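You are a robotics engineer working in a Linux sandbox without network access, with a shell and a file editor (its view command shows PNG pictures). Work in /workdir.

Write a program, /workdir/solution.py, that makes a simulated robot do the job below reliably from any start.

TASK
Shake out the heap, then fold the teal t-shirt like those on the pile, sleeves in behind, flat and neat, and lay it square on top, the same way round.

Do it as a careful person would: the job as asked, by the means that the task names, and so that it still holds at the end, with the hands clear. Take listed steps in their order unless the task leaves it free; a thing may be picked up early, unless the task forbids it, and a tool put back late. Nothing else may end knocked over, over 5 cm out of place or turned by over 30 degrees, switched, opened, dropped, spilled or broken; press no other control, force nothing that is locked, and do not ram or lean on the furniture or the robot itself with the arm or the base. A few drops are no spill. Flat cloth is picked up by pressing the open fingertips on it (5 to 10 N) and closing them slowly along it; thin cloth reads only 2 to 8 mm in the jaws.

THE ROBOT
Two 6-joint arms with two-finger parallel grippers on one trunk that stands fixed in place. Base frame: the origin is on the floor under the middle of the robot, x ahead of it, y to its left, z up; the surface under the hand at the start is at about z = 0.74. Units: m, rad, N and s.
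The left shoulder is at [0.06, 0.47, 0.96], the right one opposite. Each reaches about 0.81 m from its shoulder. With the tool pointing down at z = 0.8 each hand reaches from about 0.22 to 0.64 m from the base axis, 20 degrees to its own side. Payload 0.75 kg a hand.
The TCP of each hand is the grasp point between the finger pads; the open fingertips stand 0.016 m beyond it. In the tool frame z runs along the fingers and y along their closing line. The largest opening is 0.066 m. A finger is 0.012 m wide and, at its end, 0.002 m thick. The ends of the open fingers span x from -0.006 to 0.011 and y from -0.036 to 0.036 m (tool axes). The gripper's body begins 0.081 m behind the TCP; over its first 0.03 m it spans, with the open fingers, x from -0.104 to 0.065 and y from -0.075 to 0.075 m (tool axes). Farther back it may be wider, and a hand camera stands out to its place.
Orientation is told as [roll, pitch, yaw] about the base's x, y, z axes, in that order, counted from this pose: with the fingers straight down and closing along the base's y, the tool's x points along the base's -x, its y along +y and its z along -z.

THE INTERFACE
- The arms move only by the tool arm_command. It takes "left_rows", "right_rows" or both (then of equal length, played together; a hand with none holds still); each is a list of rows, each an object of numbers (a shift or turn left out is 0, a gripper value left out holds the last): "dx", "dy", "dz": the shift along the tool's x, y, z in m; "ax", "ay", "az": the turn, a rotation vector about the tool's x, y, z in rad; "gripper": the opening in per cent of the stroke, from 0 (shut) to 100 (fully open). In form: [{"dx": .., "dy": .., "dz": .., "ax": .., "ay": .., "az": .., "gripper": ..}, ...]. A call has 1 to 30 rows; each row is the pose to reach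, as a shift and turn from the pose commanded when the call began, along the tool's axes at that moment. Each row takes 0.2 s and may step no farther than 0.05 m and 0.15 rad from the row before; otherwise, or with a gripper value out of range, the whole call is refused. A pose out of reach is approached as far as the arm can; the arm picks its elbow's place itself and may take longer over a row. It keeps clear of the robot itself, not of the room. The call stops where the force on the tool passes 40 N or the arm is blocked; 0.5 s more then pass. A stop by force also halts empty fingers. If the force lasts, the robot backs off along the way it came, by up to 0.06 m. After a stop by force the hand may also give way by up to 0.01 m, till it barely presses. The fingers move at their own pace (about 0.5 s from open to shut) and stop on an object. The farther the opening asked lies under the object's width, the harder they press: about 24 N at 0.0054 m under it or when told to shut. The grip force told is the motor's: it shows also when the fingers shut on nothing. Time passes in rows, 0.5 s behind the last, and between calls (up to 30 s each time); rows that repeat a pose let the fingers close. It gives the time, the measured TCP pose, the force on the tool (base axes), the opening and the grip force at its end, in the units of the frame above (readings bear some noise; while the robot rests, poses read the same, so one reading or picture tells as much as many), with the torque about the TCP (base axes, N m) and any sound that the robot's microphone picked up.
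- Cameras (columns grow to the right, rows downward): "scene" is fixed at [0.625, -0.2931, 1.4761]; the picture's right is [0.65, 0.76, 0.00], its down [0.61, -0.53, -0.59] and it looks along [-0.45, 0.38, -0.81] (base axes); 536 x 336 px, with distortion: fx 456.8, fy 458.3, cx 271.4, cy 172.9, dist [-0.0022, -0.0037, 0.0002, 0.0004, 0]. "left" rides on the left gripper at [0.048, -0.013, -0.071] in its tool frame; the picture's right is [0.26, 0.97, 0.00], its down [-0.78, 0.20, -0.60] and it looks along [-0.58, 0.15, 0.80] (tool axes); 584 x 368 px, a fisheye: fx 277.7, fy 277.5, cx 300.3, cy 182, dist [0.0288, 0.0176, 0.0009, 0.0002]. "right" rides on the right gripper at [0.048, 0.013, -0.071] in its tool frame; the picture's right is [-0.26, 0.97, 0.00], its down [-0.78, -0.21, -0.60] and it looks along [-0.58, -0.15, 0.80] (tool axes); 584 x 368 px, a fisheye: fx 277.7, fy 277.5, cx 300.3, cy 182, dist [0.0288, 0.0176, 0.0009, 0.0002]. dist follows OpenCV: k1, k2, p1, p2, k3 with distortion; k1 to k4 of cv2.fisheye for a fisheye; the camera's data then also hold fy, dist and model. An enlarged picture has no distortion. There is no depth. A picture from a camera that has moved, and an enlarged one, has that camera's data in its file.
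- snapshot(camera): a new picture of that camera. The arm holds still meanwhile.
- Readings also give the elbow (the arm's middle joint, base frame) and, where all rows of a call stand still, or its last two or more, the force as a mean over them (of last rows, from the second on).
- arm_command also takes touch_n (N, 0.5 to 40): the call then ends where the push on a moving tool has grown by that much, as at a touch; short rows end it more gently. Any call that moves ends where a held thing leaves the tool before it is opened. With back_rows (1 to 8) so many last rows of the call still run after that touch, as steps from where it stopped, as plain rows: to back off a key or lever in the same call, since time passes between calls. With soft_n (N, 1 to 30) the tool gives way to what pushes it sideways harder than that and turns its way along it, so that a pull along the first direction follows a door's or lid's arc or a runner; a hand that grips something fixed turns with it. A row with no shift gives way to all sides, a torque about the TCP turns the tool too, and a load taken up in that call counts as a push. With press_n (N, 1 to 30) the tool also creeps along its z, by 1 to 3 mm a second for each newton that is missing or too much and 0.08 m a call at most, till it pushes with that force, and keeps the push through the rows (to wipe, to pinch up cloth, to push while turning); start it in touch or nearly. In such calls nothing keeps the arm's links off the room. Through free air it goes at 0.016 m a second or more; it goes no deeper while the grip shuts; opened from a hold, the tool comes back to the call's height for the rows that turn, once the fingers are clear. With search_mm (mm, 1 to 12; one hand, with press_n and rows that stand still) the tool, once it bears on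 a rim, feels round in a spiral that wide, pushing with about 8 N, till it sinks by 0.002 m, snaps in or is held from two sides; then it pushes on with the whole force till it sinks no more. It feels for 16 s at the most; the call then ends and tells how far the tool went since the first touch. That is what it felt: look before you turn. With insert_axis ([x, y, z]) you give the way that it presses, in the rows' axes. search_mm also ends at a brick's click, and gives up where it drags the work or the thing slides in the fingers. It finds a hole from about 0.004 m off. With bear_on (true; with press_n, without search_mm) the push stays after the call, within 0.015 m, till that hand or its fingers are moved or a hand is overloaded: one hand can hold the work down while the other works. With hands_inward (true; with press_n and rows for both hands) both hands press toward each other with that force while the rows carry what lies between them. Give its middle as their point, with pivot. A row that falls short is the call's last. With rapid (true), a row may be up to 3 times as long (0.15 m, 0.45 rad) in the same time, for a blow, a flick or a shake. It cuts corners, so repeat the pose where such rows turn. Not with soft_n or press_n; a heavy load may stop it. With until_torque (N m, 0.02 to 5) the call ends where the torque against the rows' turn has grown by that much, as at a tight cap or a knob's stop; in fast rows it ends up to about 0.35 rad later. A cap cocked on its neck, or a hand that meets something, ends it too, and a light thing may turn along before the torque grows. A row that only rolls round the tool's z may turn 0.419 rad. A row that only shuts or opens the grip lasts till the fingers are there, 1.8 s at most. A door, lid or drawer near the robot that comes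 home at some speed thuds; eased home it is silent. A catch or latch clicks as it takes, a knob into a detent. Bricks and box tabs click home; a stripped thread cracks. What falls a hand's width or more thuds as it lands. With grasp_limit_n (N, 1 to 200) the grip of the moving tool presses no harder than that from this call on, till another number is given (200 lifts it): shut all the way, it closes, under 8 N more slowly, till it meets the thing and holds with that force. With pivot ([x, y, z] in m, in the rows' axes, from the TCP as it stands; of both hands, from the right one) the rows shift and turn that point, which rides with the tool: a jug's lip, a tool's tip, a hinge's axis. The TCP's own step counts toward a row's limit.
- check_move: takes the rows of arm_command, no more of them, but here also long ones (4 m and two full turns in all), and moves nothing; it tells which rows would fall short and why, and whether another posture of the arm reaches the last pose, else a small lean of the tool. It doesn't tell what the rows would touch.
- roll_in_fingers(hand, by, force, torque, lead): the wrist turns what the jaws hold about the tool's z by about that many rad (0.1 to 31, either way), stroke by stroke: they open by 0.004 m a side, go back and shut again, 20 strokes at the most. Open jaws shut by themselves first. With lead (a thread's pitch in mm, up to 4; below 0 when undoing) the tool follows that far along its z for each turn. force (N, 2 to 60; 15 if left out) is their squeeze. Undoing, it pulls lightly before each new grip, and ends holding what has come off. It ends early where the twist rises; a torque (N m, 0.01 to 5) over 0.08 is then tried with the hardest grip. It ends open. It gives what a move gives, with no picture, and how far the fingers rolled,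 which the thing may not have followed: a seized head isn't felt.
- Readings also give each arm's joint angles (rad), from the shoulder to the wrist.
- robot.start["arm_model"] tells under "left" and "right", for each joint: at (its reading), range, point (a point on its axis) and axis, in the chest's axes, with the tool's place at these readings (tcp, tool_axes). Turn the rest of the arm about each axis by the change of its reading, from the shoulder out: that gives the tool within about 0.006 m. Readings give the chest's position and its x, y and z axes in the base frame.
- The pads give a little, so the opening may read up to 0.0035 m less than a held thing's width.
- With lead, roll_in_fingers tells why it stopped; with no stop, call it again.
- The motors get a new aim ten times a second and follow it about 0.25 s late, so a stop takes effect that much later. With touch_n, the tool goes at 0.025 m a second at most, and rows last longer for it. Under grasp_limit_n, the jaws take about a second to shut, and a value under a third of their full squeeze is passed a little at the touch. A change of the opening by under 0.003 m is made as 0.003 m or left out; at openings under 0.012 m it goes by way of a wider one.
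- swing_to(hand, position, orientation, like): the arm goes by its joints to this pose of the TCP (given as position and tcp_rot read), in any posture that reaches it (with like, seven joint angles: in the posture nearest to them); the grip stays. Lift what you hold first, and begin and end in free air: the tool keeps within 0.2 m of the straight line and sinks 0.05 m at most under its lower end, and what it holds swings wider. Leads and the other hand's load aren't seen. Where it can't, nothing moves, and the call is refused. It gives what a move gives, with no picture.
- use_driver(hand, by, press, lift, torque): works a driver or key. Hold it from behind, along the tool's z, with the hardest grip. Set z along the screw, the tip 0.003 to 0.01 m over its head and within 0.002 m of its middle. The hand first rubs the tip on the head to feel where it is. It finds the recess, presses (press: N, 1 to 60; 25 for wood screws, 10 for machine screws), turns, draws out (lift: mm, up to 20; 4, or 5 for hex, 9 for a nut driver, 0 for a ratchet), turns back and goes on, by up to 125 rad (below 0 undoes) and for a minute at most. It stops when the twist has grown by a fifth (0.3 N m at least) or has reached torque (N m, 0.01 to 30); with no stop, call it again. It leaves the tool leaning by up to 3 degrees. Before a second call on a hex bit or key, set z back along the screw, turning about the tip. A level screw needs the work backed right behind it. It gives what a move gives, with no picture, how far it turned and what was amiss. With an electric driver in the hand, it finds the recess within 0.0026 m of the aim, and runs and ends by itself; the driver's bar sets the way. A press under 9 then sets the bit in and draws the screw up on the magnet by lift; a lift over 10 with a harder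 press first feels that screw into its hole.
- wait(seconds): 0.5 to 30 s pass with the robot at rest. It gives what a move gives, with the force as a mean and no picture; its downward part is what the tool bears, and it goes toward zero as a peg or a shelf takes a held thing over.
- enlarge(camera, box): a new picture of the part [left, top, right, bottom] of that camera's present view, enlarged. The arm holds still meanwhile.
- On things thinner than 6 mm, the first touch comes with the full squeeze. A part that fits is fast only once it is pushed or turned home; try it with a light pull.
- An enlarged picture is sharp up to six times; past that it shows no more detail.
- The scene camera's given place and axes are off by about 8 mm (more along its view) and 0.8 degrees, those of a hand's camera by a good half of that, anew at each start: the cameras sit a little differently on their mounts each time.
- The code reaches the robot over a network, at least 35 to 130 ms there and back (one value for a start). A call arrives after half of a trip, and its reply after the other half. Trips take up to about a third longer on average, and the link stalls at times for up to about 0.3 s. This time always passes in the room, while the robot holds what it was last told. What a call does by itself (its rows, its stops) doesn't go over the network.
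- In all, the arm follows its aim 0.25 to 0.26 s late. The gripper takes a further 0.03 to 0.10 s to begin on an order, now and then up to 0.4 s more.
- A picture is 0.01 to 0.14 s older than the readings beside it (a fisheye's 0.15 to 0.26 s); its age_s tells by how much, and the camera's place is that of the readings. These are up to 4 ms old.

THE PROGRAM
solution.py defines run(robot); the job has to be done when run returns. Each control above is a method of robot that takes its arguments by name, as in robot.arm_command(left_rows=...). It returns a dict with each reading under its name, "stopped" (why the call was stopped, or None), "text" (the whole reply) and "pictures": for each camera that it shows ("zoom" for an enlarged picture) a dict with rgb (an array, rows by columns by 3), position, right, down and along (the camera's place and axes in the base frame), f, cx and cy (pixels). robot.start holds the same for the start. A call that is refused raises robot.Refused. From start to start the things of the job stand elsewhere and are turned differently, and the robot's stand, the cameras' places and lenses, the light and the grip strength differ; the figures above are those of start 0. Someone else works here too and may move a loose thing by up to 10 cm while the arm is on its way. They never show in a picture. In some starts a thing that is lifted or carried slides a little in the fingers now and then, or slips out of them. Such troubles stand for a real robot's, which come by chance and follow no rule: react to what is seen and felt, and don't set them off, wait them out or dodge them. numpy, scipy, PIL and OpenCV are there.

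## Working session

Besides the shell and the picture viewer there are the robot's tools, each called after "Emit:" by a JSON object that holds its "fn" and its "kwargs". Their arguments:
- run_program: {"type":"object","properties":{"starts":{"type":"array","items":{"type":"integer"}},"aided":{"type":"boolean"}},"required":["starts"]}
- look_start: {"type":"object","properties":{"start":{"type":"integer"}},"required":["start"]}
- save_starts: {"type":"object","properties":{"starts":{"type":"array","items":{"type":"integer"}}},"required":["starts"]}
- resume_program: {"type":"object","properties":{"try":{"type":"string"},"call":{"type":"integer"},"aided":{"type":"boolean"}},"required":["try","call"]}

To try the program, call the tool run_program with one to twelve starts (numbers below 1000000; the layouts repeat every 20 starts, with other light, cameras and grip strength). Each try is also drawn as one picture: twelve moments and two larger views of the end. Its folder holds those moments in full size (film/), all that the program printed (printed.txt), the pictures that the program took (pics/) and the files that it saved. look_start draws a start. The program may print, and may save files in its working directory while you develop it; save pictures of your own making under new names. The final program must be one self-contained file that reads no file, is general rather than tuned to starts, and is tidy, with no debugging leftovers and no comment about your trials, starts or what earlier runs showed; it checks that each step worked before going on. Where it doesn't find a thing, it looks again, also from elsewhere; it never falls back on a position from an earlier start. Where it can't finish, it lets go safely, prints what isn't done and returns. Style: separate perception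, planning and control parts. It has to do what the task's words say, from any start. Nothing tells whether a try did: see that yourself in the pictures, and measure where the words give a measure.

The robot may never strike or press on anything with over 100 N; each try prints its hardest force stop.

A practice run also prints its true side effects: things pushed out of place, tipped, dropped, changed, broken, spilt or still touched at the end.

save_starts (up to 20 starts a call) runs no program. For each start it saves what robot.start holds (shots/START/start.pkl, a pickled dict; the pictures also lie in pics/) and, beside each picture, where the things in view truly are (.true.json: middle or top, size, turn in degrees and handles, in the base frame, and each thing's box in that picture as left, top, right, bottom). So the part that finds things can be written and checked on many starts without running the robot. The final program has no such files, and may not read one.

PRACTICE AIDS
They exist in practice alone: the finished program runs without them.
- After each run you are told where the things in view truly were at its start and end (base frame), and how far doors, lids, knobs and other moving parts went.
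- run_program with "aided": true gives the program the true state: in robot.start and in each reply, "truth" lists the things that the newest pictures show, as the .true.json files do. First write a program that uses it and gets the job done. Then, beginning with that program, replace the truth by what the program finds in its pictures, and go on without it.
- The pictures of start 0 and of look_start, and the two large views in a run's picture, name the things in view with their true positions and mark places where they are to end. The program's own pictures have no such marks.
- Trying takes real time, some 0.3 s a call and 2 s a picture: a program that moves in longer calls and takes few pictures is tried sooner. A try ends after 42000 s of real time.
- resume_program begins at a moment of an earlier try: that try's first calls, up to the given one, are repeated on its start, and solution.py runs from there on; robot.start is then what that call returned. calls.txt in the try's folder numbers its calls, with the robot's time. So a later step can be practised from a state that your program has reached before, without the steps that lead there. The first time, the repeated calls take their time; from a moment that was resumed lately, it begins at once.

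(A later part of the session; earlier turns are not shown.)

View /workdir/m1.png

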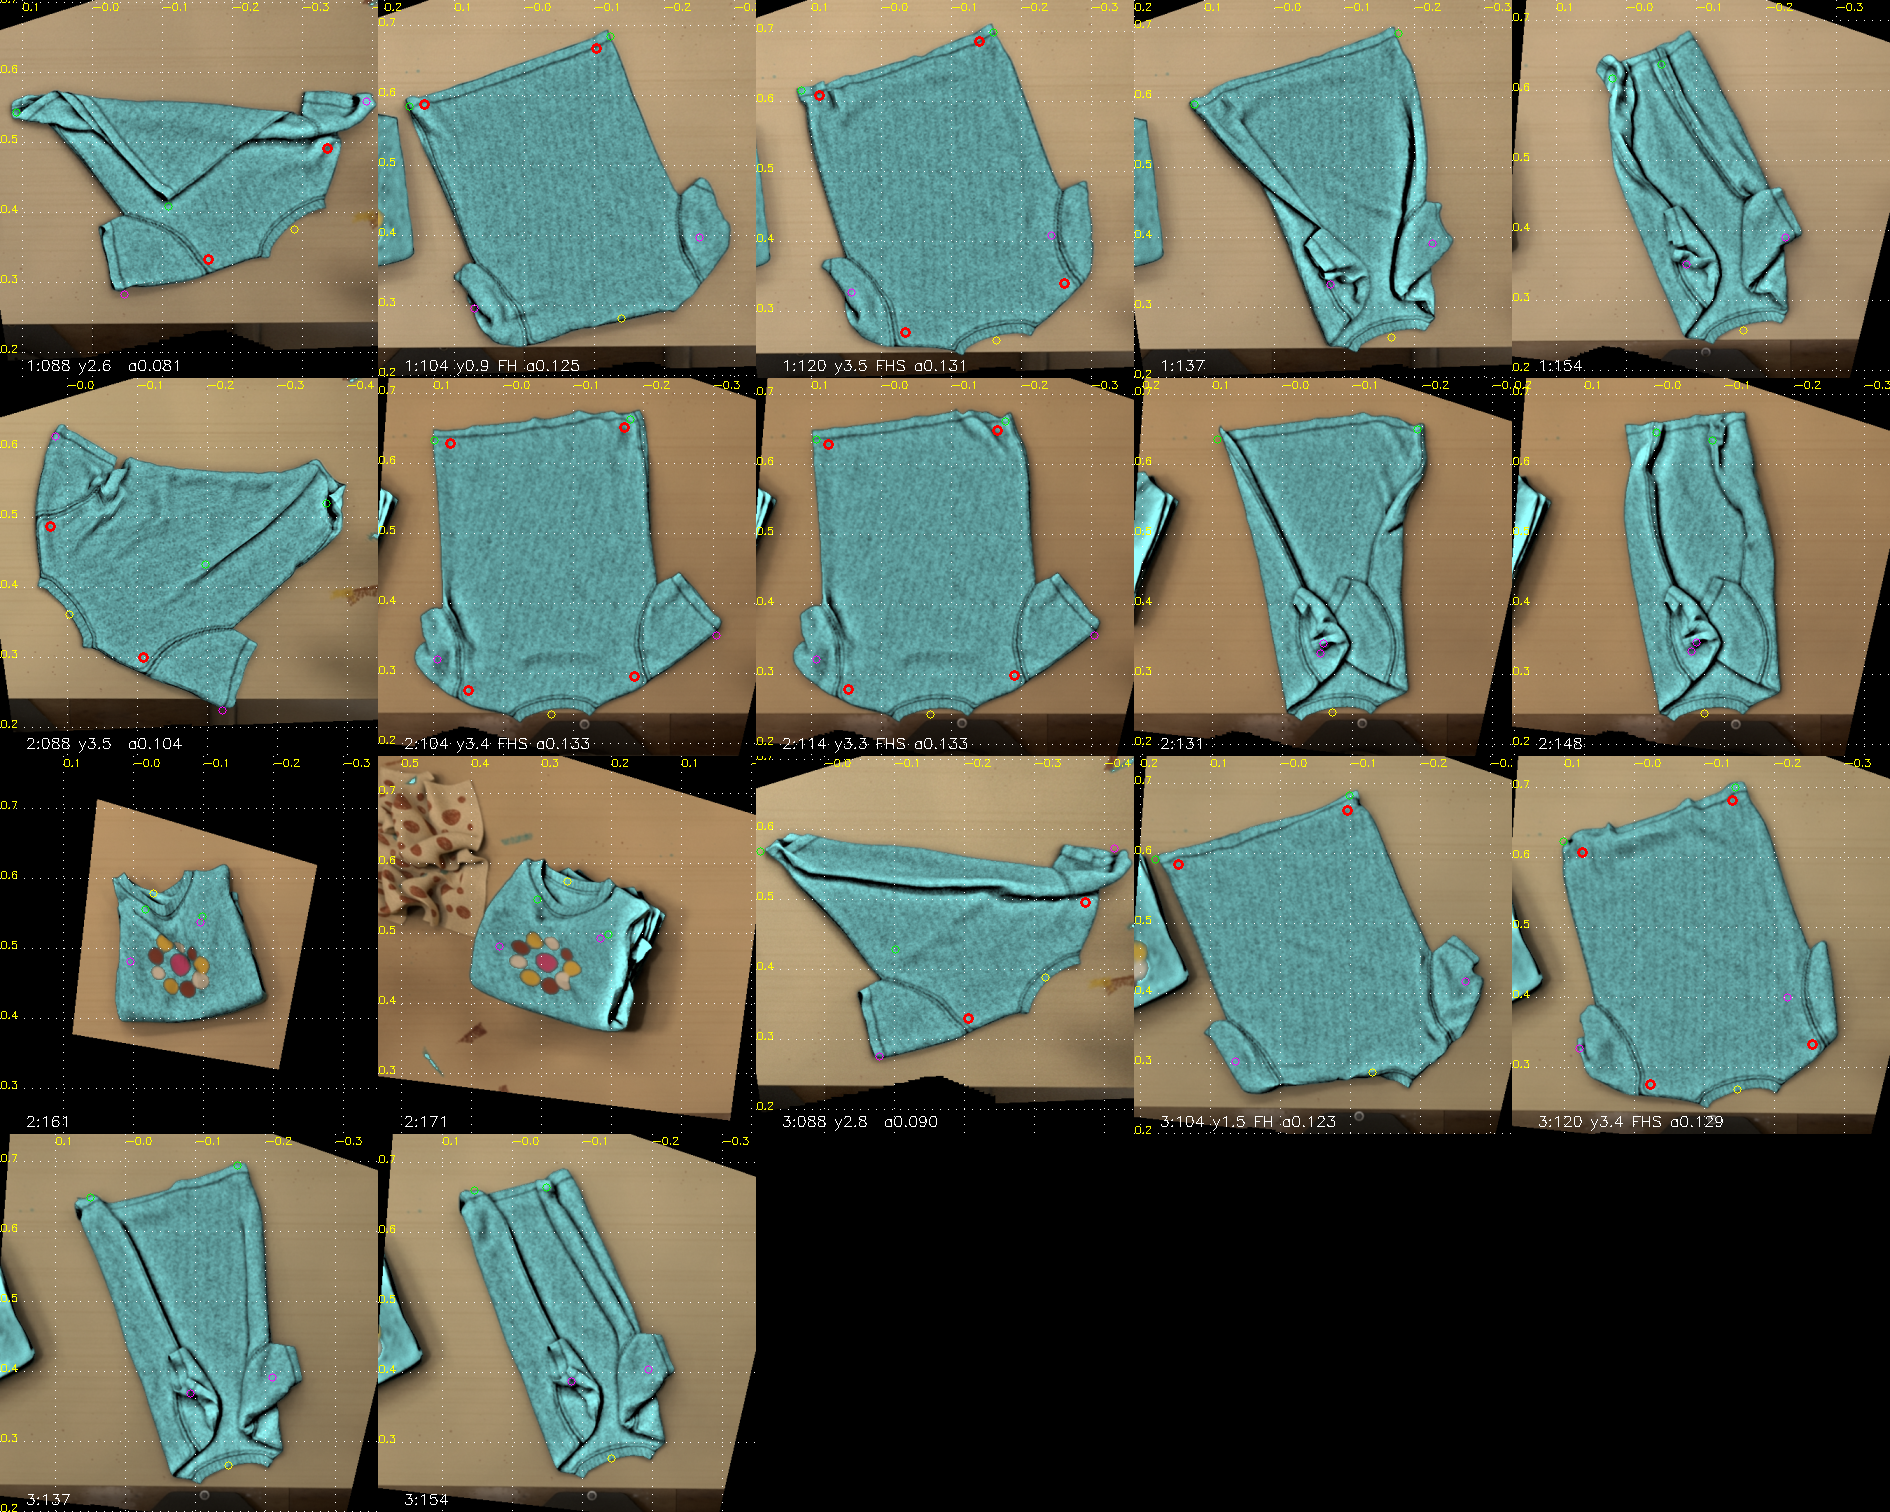

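View /workdir/m2.png

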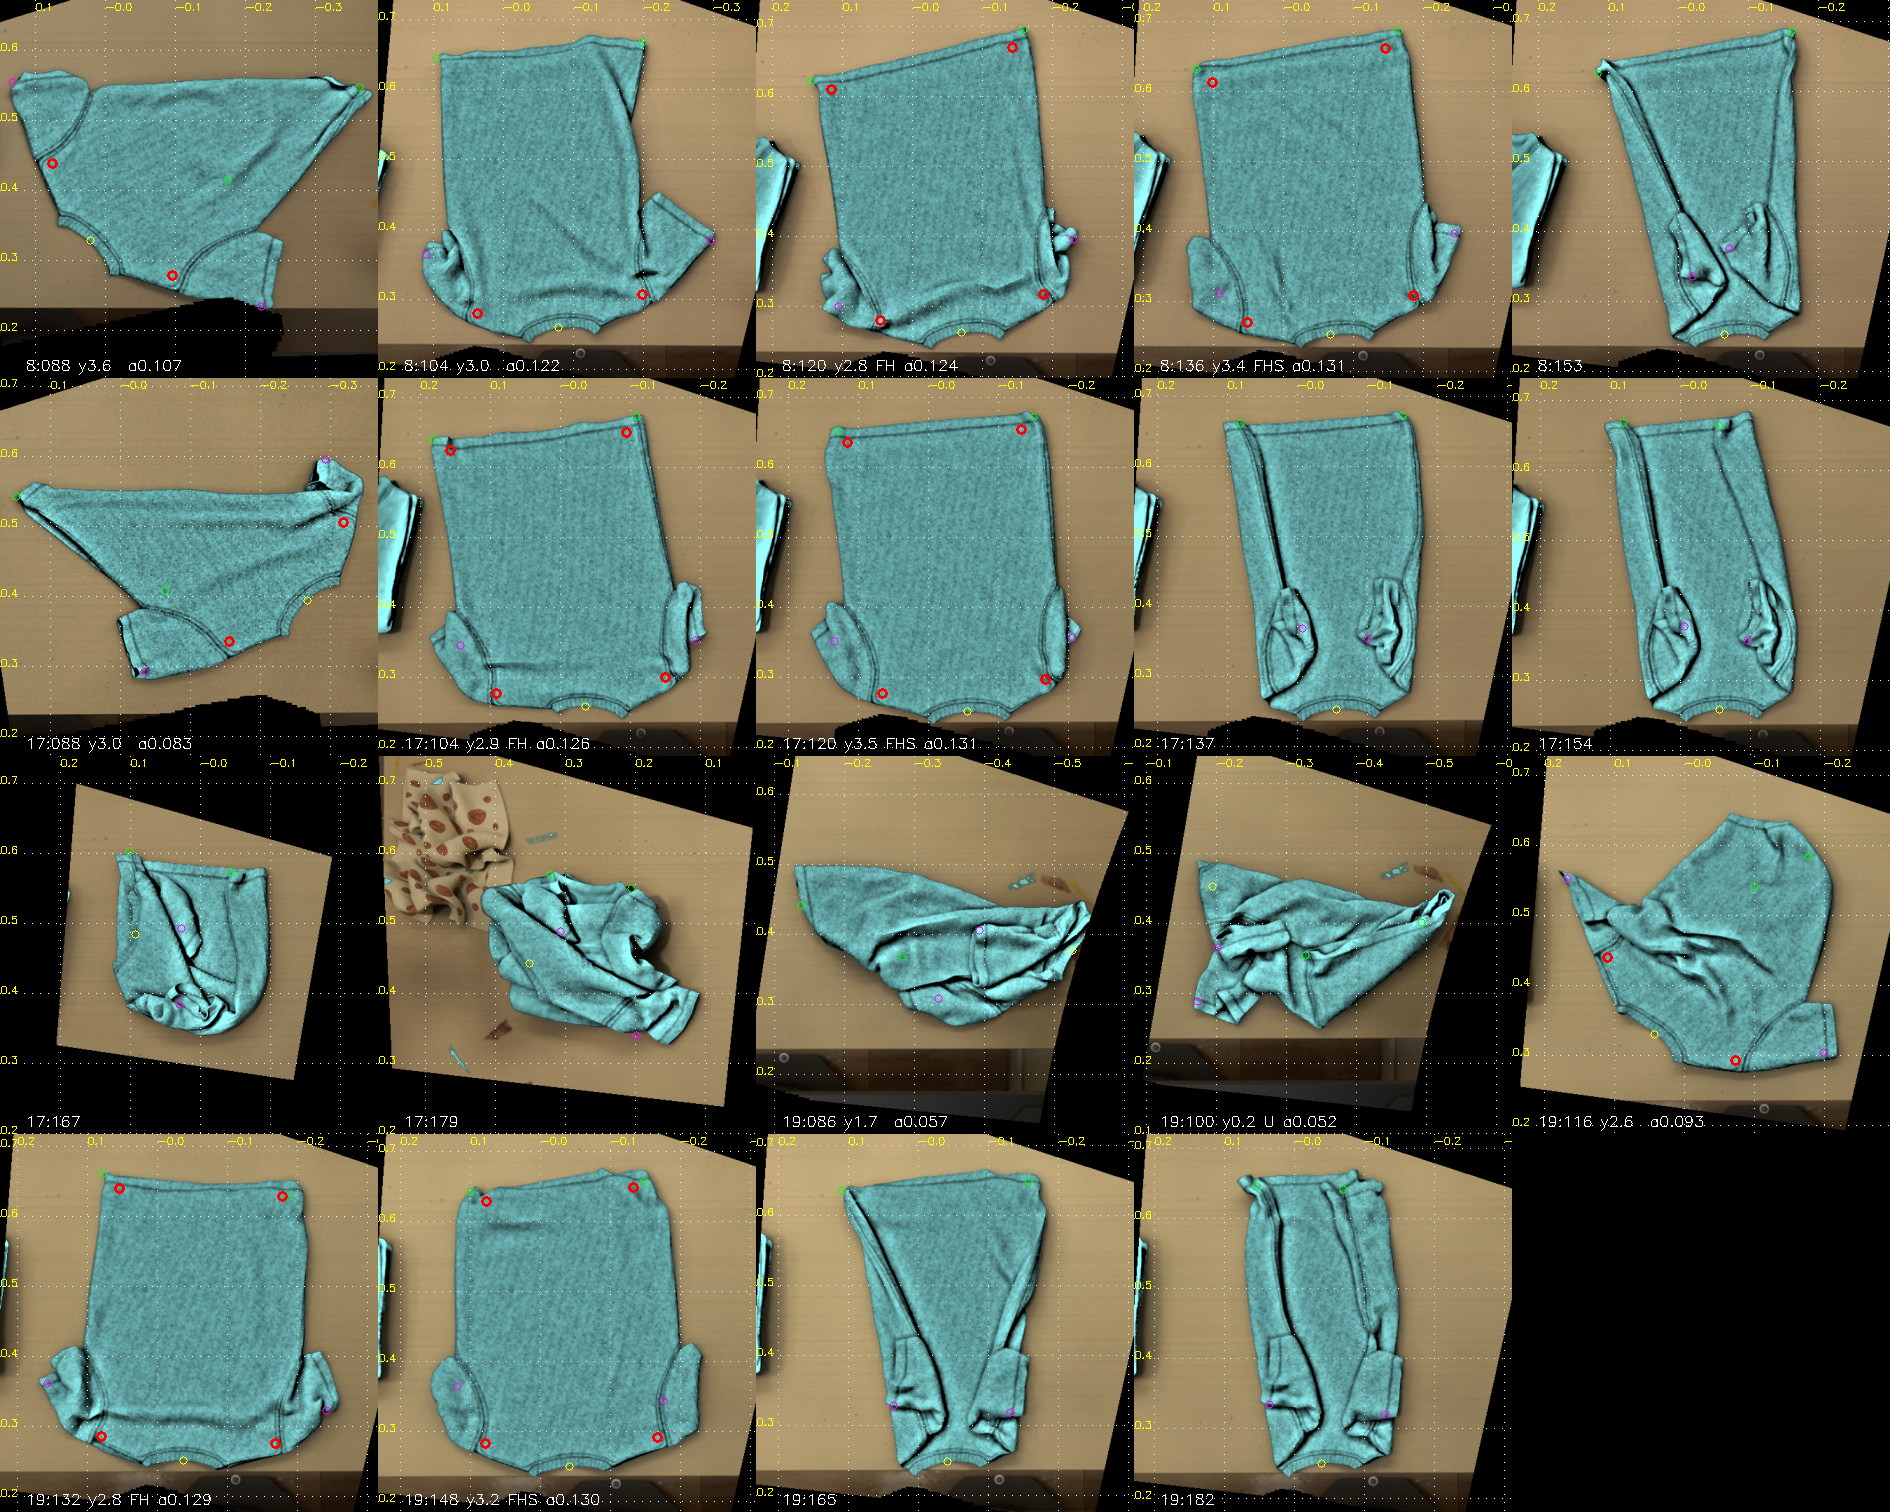

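```bash
cd /workdir; wc -l src/*.py dev/*.py; cat src/10_kin.py src/15_vision.py
```

```text
   146 src/10_kin.py
   224 src/15_vision.py
   292 src/20_shirt.py
   355 src/30_plan.py
   184 src/40_control.py
   198 src/45_hands.py
    81 src/50_job.py
    38 dev/base0.py
    98 dev/cal1.py
    25 dev/choose_cal.py
    23 dev/choose_views.py
   185 dev/e.py
    19 dev/e1.py
    69 dev/harness.py
    48 dev/hook.py
    31 dev/kin.py
     3 dev/ld.py
   166 dev/lib1.py
    61 dev/mock.py
    11 dev/mont.py
    13 dev/sag.py
    21 dev/sheet.py
    23 dev/viz.py
    20 dev/widths.py
  2334 total
import contextlib

import cv2
import numpy as np
from scipy import ndimage
from scipy.optimize import least_squares
from scipy.spatial.transform import Rotation

TABLE_Z = 0.74
HANDS = ("left", "right")


class Trouble(Exception):
    """A step did not work out."""


# ======================================================================================
# Geometry and kinematics
# ======================================================================================

TOOL_DOWN = np.diag([-1.0, 1.0, -1.0])
TIP = 0.016  # the fingertips stand this far beyond the TCP
UP = np.array([0.0, 0.0, 1.0])


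def unit(v):
    v = np.asarray(v, float)
    return v / max(np.linalg.norm(v), 1e-12)


def heading(v):
    return float(np.arctan2(v[1], v[0]))


def direction(angle):
    return np.array([np.cos(angle), np.sin(angle)])


def normal(v):
    """The plane vector v turned a quarter turn to the left."""
    return np.array([-v[1], v[0]])


def wrap(angle, period=2 * np.pi):
    return (angle + period / 2) % period - period / 2


def above(xy, height):
    return np.array([xy[0], xy[1], TABLE_Z + height])


def rot_y(a):
    c, s = np.cos(a), np.sin(a)
    return np.array([[c, 0, s], [0, 1, 0], [-s, 0, c]])


def rot_z(a):
    c, s = np.cos(a), np.sin(a)
    return np.array([[c, -s, 0], [s, c, 0], [0, 0, 1]])


def rot_about(vector):
    return cv2.Rodrigues(np.asarray(vector, float))[0]


def rot_vector(matrix):
    return Rotation.from_matrix(matrix).as_rotvec()


def tool_axes(yaw, lean=0.0):
    """Fingers down, leaning toward the heading yaw, closing level and across it."""
    return rot_z(yaw) @ rot_y(-lean) @ TOOL_DOWN


class Linkage:
    """Kinematics of one arm. A pose is the place of the fingertips and the tool axes."""

    UPPER, CRANK, FOREARM, HAND = 0.3, 0.06, 0.3, 0.1997 + TIP
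    JOINTS = [0, 1, 3, 4, 5, 6]  # the readings that belong to real joints
    LOW = np.array([-2.9, -1.7, 0.5, -2.6, 0.12, -2.95])
    HIGH = np.array([2.9, 1.19, 3.0, 2.6, 2.08, 2.95])

    def __init__(self, hand):
        self.sense = -1.0 if hand == "left" else 1.0
        self.shoulder = np.array([0.06, -0.47 * self.sense, 0.96])

    def frames(self, q):
        """Elbow, wrist, fingertips and tool axes at the joint angles q."""
        upper = rot_z(self.sense * q[0]) @ rot_y(q[1])
        elbow = self.shoulder + upper @ [self.CRANK, 0, self.UPPER]
        fore = upper @ rot_y(q[2])
        wrist = elbow + fore[:, 2] * self.FOREARM
        axes = fore @ rot_z(self.sense * q[3]) @ rot_y(q[4]) @ rot_z(self.sense * q[5])
        return elbow, wrist, wrist + axes[:, 2] * self.HAND, axes

    def forward(self, q):
        return self.frames(q)[2:]

    def inverse(self, position, axes):
        w = position - axes[:, 2] * self.HAND - self.shoulder
        upper, crank = np.hypot(self.UPPER, self.CRANK), np.arctan2(self.CRANK, self.UPPER)
        cosine = (w @ w - upper ** 2 - self.FOREARM ** 2) / (2 * upper * self.FOREARM)
        bend = np.arccos(np.clip(cosine, -1, 1))
        rise = np.arctan2(np.hypot(w[0], w[1]), w[2]) - np.arctan2(
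            self.FOREARM * np.sin(bend), upper + self.FOREARM * np.cos(bend))
        yaw = heading(w)
        m = (rot_z(yaw) @ rot_y(rise + bend)).T @ axes
        return np.array([self.sense * yaw, rise - crank, bend + crank,
                         self.sense * np.arctan2(m[1, 2], m[0, 2]),
                         np.arccos(np.clip(m[2, 2], -1, 1)),
                         self.sense * np.arctan2(m[2, 1], -m[2, 0])])

    def reaches(self, position, axes):
        q = self.inverse(position, axes)
        return bool(np.all(q > self.LOW) and np.all(q < self.HIGH))

    def lean_to_reach(self, position, axes):
        """The tool axes, leaned away from the shoulder just as far as the position needs."""
        def stretched(candidate):
            q = self.inverse(position, candidate)
            return q[2] < self.LOW[2] or q[1] > self.HIGH[1] or q[4] > self.HIGH[4]

        if not stretched(axes):
            return axes
        outward = unit(position - self.shoulder)
        turn = unit(np.cross(axes[:, 2], outward)) * np.arccos(axes[:, 2] @ outward)
        low, high = 0.0, next((share for share in np.arange(0.1, 0.95, 0.1)
                               if not stretched(rot_about(turn * share) @ axes)), 0.7)
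        for _ in range(8):
            middle = (low + high) / 2
            low, high = (middle, high) if stretched(rot_about(turn * middle) @ axes) else (low, middle)
        return rot_about(turn * high) @ axes

    def sag(self, q):
        """How far the soft shoulder and elbow yield to the weight of the arm."""
        elbow, wrist, tip, _ = self.frames(q)
        outward = np.append(direction(self.sense * q[0]), 0)
        levers = np.array([(self.shoulder + elbow) / 2, (elbow + wrist) / 2,
                           wrist + 0.417 * (tip - wrist)]) @ outward
        weights = np.array([7.8, 5.9, 7.4])
        at_shoulder = weights @ (levers - self.shoulder @ outward)
        at_elbow = weights[1:] @ (levers[1:] - elbow @ outward)
        return np.array([0, 0.0034 * at_shoulder, 0.0022 * at_elbow, 0, 0, 0])


LINKAGE = {hand: Linkage(hand) for hand in HANDS}


# ======================================================================================
# Perception: cameras and their calibration
# ======================================================================================

class Grid:
    """A plan of the table as a picture: rows run toward the robot, columns to its right."""

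    def __init__(self, x_range, y_range, step):
        self.corner, self.step = np.array([x_range[1], y_range[1]]), step
        rows, columns = (np.arange(round((b - a) / step)) for a, b in (x_range, y_range))
        self.xy = (self.corner - step * np.stack(np.meshgrid(rows, columns, indexing="ij"), -1))
        self.shape = self.xy.shape[:2]

    def cells(self, xy):
        return (self.corner - np.asarray(xy)) / self.step

    def points(self, cells):
        return self.corner - np.asarray(cells) * self.step

    def sample(self, values, xy, order=1):
        cells = np.moveaxis(self.cells(xy), -1, 0)
        return ndimage.map_coordinates(values, cells, order=order, mode="nearest")

    def fill(self, polygon):
        mask = np.zeros(self.shape, np.uint8)
        cv2.fillPoly(mask, [np.round(self.cells(polygon)[:, ::-1] * 16).astype(np.int32)], 1, shift=4)
        return mask > 0

    def outline(self, mask):
        contours = cv2.findContours(mask.astype(np.uint8), cv2.RETR_EXTERNAL, cv2.CHAIN_APPROX_NONE)[0]
        return self.points(max(contours, key=cv2.contourArea)[:, 0, ::-1])

    def disc(self, radius):
        size = 2 * max(1, round(radius / self.step)) + 1
        return cv2.getStructuringElement(cv2.MORPH_ELLIPSE, (size, size))

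    def morph(self, mask, operation, radius):
        return cv2.morphologyEx(mask.astype(np.uint8), operation, self.disc(radius)) > 0

    def area(self, mask):
        return float(np.sum(mask)) * self.step ** 2


class View:
    """A picture of a hand camera with the place it was taken from."""

    def __init__(self, hand, joints, picture):
        self.hand, self.joints, self.rgb = hand, joints, np.array(picture["rgb"], np.uint8)
        self.focal = np.array([picture["f"], picture.get("fy", picture["f"])])
        self.centre = np.array([picture["cx"], picture["cy"]])
        self.fisheye = picture.get("model") == "fisheye"
        self.distortion = np.array(picture["dist"][:4]) if self.fisheye else None
        u, _, v = np.linalg.svd(np.stack([picture[k] for k in ("right", "down", "along")], 1))
        self.position, self.axes = np.array(picture["position"]), u @ v
        tip, tool = LINKAGE[hand].forward(joints)
        self.in_tool = tool.T @ (self.position - tip), tool.T @ self.axes
        self.clear = np.ones(self.rgb.shape[:2], np.uint8)  # 0 where the fingers hide the room

    def place(self, offsets, mount):
        tip, tool = LINKAGE[self.hand].forward(self.joints + offsets)
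        self.position = tip + tool @ (self.in_tool[0] + mount[3:])
        self.axes = tool @ rot_about(mount[:3]) @ self.in_tool[1]

    def spread(self, angle):
        return 1 + angle ** 2 * np.polyval(self.distortion[::-1], angle ** 2)

    def project(self, points):
        local = ((points - self.position) @ self.axes).astype(np.float32)
        off_axis = np.hypot(local[..., 0], local[..., 1]) + 1e-9
        angle = np.minimum(np.arctan2(off_axis, local[..., 2]), 1.45)
        radius = angle * self.spread(angle) if self.fisheye else np.tan(angle)
        return (local[..., :2] * (radius / off_axis)[..., None] * self.focal + self.centre).astype(np.float32)

    def rays(self, pixels):
        """Directions of the pixels in the camera's own axes."""
        flat = (np.asarray(pixels, float) - self.centre) / self.focal
        radius = np.linalg.norm(flat, axis=-1) + 1e-12
        angle = np.arctan(radius)
        for _ in range(8 if self.fisheye else 0):
            angle = radius / self.spread(angle)
        return np.concatenate([flat * (np.sin(angle) / radius)[..., None], np.cos(angle)[..., None]], -1)

    def box_around(self, points):
        """The part of the picture that shows the points: left, top, right, bottom."""
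        pixels, size = self.project(points), self.rgb.shape[1::-1]
        return [int(v) for corner in (pixels.min(0), pixels.max(0)) for v in np.clip(corner, 0, size)]

    def share_clear(self, other):
        """Takes over what the fingers hide from another picture taken at the same place."""
        pixels = np.dstack(np.meshgrid(*map(np.arange, self.rgb.shape[1::-1])))
        there = other.project(self.position + self.rays(pixels) @ self.axes.T)
        self.clear = cv2.remap(other.clear, there, None, cv2.INTER_NEAREST)
        self.clear[[0, 1, -2, -1]] = self.clear[:, [0, 1, -2, -1]] = 0

    def plan(self, grid, height):
        """The picture laid on a level above the table: its colours and detail (pixels a metre)."""
        points = np.dstack([grid.xy, np.full(grid.shape, TABLE_Z + height)])
        pixels = self.project(points)
        seen = cv2.remap(self.clear, pixels, None, cv2.INTER_NEAREST)
        sight = points - self.position
        detail = seen * self.focal[0] * -sight[..., 2] / np.sum(sight ** 2, -1)
        return cv2.remap(self.rgb, pixels, None, cv2.INTER_CUBIC), detail.astype(np.float32)


def clear_of_fingers(views):
    """The pixels that the open fingers leave free: those that are bright in many of the views."""
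    brightness = np.percentile([view.rgb.max(-1) for view in views], 70, axis=0)
    bright = (brightness > 0.5 * np.percentile(brightness, 85)).astype(np.uint8)
    bright = cv2.morphologyEx(bright, cv2.MORPH_OPEN, np.ones((5, 5), np.uint8))
    labels = ndimage.label(bright)[0]
    largest = labels == np.argmax(np.bincount(labels[labels > 0]))
    return cv2.erode(ndimage.binary_fill_holes(largest).astype(np.uint8), np.ones((7, 7), np.uint8),
                     borderValue=0)


class Texture:
    """The fine markings of the table and of what lies on it, as one view shows them from above."""

    GRID = Grid((0.2, 1.1), (-0.7, 0.7), 0.002)
    HALF = 10  # half the side of a patch, in cells

    def __init__(self, view):
        self.view = view
        colours, detail = view.plan(self.GRID, 0.0)
        seen = (detail > 150).astype(np.float32)
        shades = np.log(colours.astype(np.float32) + 12)
        mean = cv2.GaussianBlur(shades * seen[..., None], (0, 0), 6) / (
            cv2.GaussianBlur(seen, (0, 0), 6)[..., None] + 1e-3)
        self.relief = ((cv2.GaussianBlur(shades, (0, 0), 1.2) - mean) * seen[..., None]).astype(np.float16)
        side = 2 * self.HALF + 1
        self.inside = cv2.erode(seen.astype(np.uint8), np.ones((side, side), np.uint8), borderValue=0)
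        grey = self.relief.astype(np.float32).sum(-1)
        strengths = np.sort(cv2.cornerEigenValsAndVecs(grey, 9, 3)[..., :2], -1)
        distinct = (strengths[..., 0] > 0.12 * strengths[..., 1]) & (strengths[..., 0] > 1e-4)
        marks = cv2.goodFeaturesToTrack(grey, 70, 5e-4, 12, blockSize=9,
                                        mask=self.inside * distinct.astype(np.uint8))
        self.marks = [] if marks is None else marks[:, 0].astype(int)
        wood = is_wood(colours).astype(np.float32)
        self.on_wood = cv2.blur(wood, (side, side)) > 0.7

    def ray(self, cell):
        return self.view.rays(self.view.project(above(self.GRID.points(cell), 0.0)))

    def matches(self, other, reach):
        """For marks found again in the other view: both rays, and whether the mark is on the table."""
        half, found = self.HALF, []
        for x, y in self.marks:
            left, top = max(0, x - reach - half), max(0, y - reach - half)
            window = np.s_[top:y + reach + half + 1, left:x + reach + half + 1]
            inside = other.inside[window][half:-half, half:-half]
            if not inside.any():
                continue
            patch = self.relief[y - half:y + half + 1, x - half:x + half + 1]
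            score = inside * cv2.matchTemplate(other.relief[window].astype(np.float32),
                                               patch.astype(np.float32), cv2.TM_CCOEFF_NORMED)
            _, best, _, (i, j) = cv2.minMaxLoc(score)
            if best < 0.75 or min(i, j) < 1 or inside[j - 1:j + 2, i - 1:i + 2].sum() < 9:
                continue
            fine = [(c - a) / (2 * (2 * b - a - c) + 1e-6)
                    for a, b, c in (score[j - 1:j + 2, i], score[j, i - 1:i + 2])]
            score[max(0, j - 5):j + 6, max(0, i - 5):i + 6] = 0
            if score.max() < best - 0.1:
                cell = [top + half + j + fine[0], left + half + i + fine[1]]
                found.append([*self.ray([y, x]), *other.ray(cell), self.on_wood[y, x]])
        return found


def common_marks(views, reach):
    """Rows of two view numbers, the rays of one mark in both, and whether it is on the table."""
    textures = [Texture(view) for view in views]
    return np.array([[i, j, *match] for j, b in enumerate(textures) for i, a in enumerate(textures[:j])
                     for match in a.matches(b, reach)])


def calibrate(views):
    """Joint offsets and camera mount of each arm that make the views agree, and the share that do."""
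    spread = np.tile([0.012, 0.012, 0.012, 0.04, 0.025, 0.04] + [0.005] * 3 + [0.004] * 3, 2)

    def split(values):
        return {hand: (part[:6], part[6:]) for hand, part in zip(HANDS, values.reshape(2, 12))}

    def disagreement(values):
        errors = split(values)
        for view in views:
            view.place(*errors[view.hand])
        positions = np.array([view.position for view in views])
        axes = np.array([view.axes for view in views])
        spots, slopes, ranges = [], [], []
        for index, rays in ((pairs[:, 0], matches[:, :3]), (pairs[:, 1], matches[:, 3:6])):
            sight = np.einsum("nij,nj->ni", axes[index], rays)
            length = (TABLE_Z - positions[index, 2]) / sight[:, 2]
            spots.append(positions[index, :2] + sight[:, :2] * length[:, None])
            slopes.append(sight[:, :2] / sight[:, 2:])
            ranges.append(-length / sight[:, 2])
        gap = (spots[0] - spots[1]) * (2 * views[0].focal[0] / (ranges[0] + ranges[1]))[:, None]
        parallax = slopes[0] - slopes[1]
        parallax /= np.linalg.norm(parallax, axis=1, keepdims=True) + 1e-9
        return np.array([gap[:, 0] * parallax[:, 1] - gap[:, 1] * parallax[:, 0],
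                         np.sum(gap * parallax, 1) * matches[:, 6]])

    values = np.zeros(24)
    for reach, tolerances in ((45, (12, 6, 3, 2)), (14, (2, 1, 0.7))):
        found = common_marks(views, reach)
        if len(found) < 40:
            return split(values), 0.0
        pairs, matches = found[:, :2].astype(int), found[:, 2:]
        for tolerance in np.repeat(tolerances, 3):
            weights = 1 / np.sqrt(tolerance ** 2 + np.sum(disagreement(values) ** 2, 0))
            values = least_squares(lambda v: np.append(disagreement(v) * weights, v / spread),
                                   values, x_scale=spread, max_nfev=3).x
        agreeing = np.mean(np.hypot(*disagreement(values)) < 2)
    return split(values), float(agreeing)


def is_teal(rgb):
    red, green, blue = np.moveaxis(rgb.astype(np.float32), -1, 0)
    return np.minimum(green, 1.15 * blue) > 1.25 * red + 3


def is_wood(rgb):
    red, green, blue = np.moveaxis(rgb.astype(np.float32), -1, 0)
    return (red > 1.22 * blue) & (green > 0.68 * red) & (red > 0.92 * green) & (red > 50)
```

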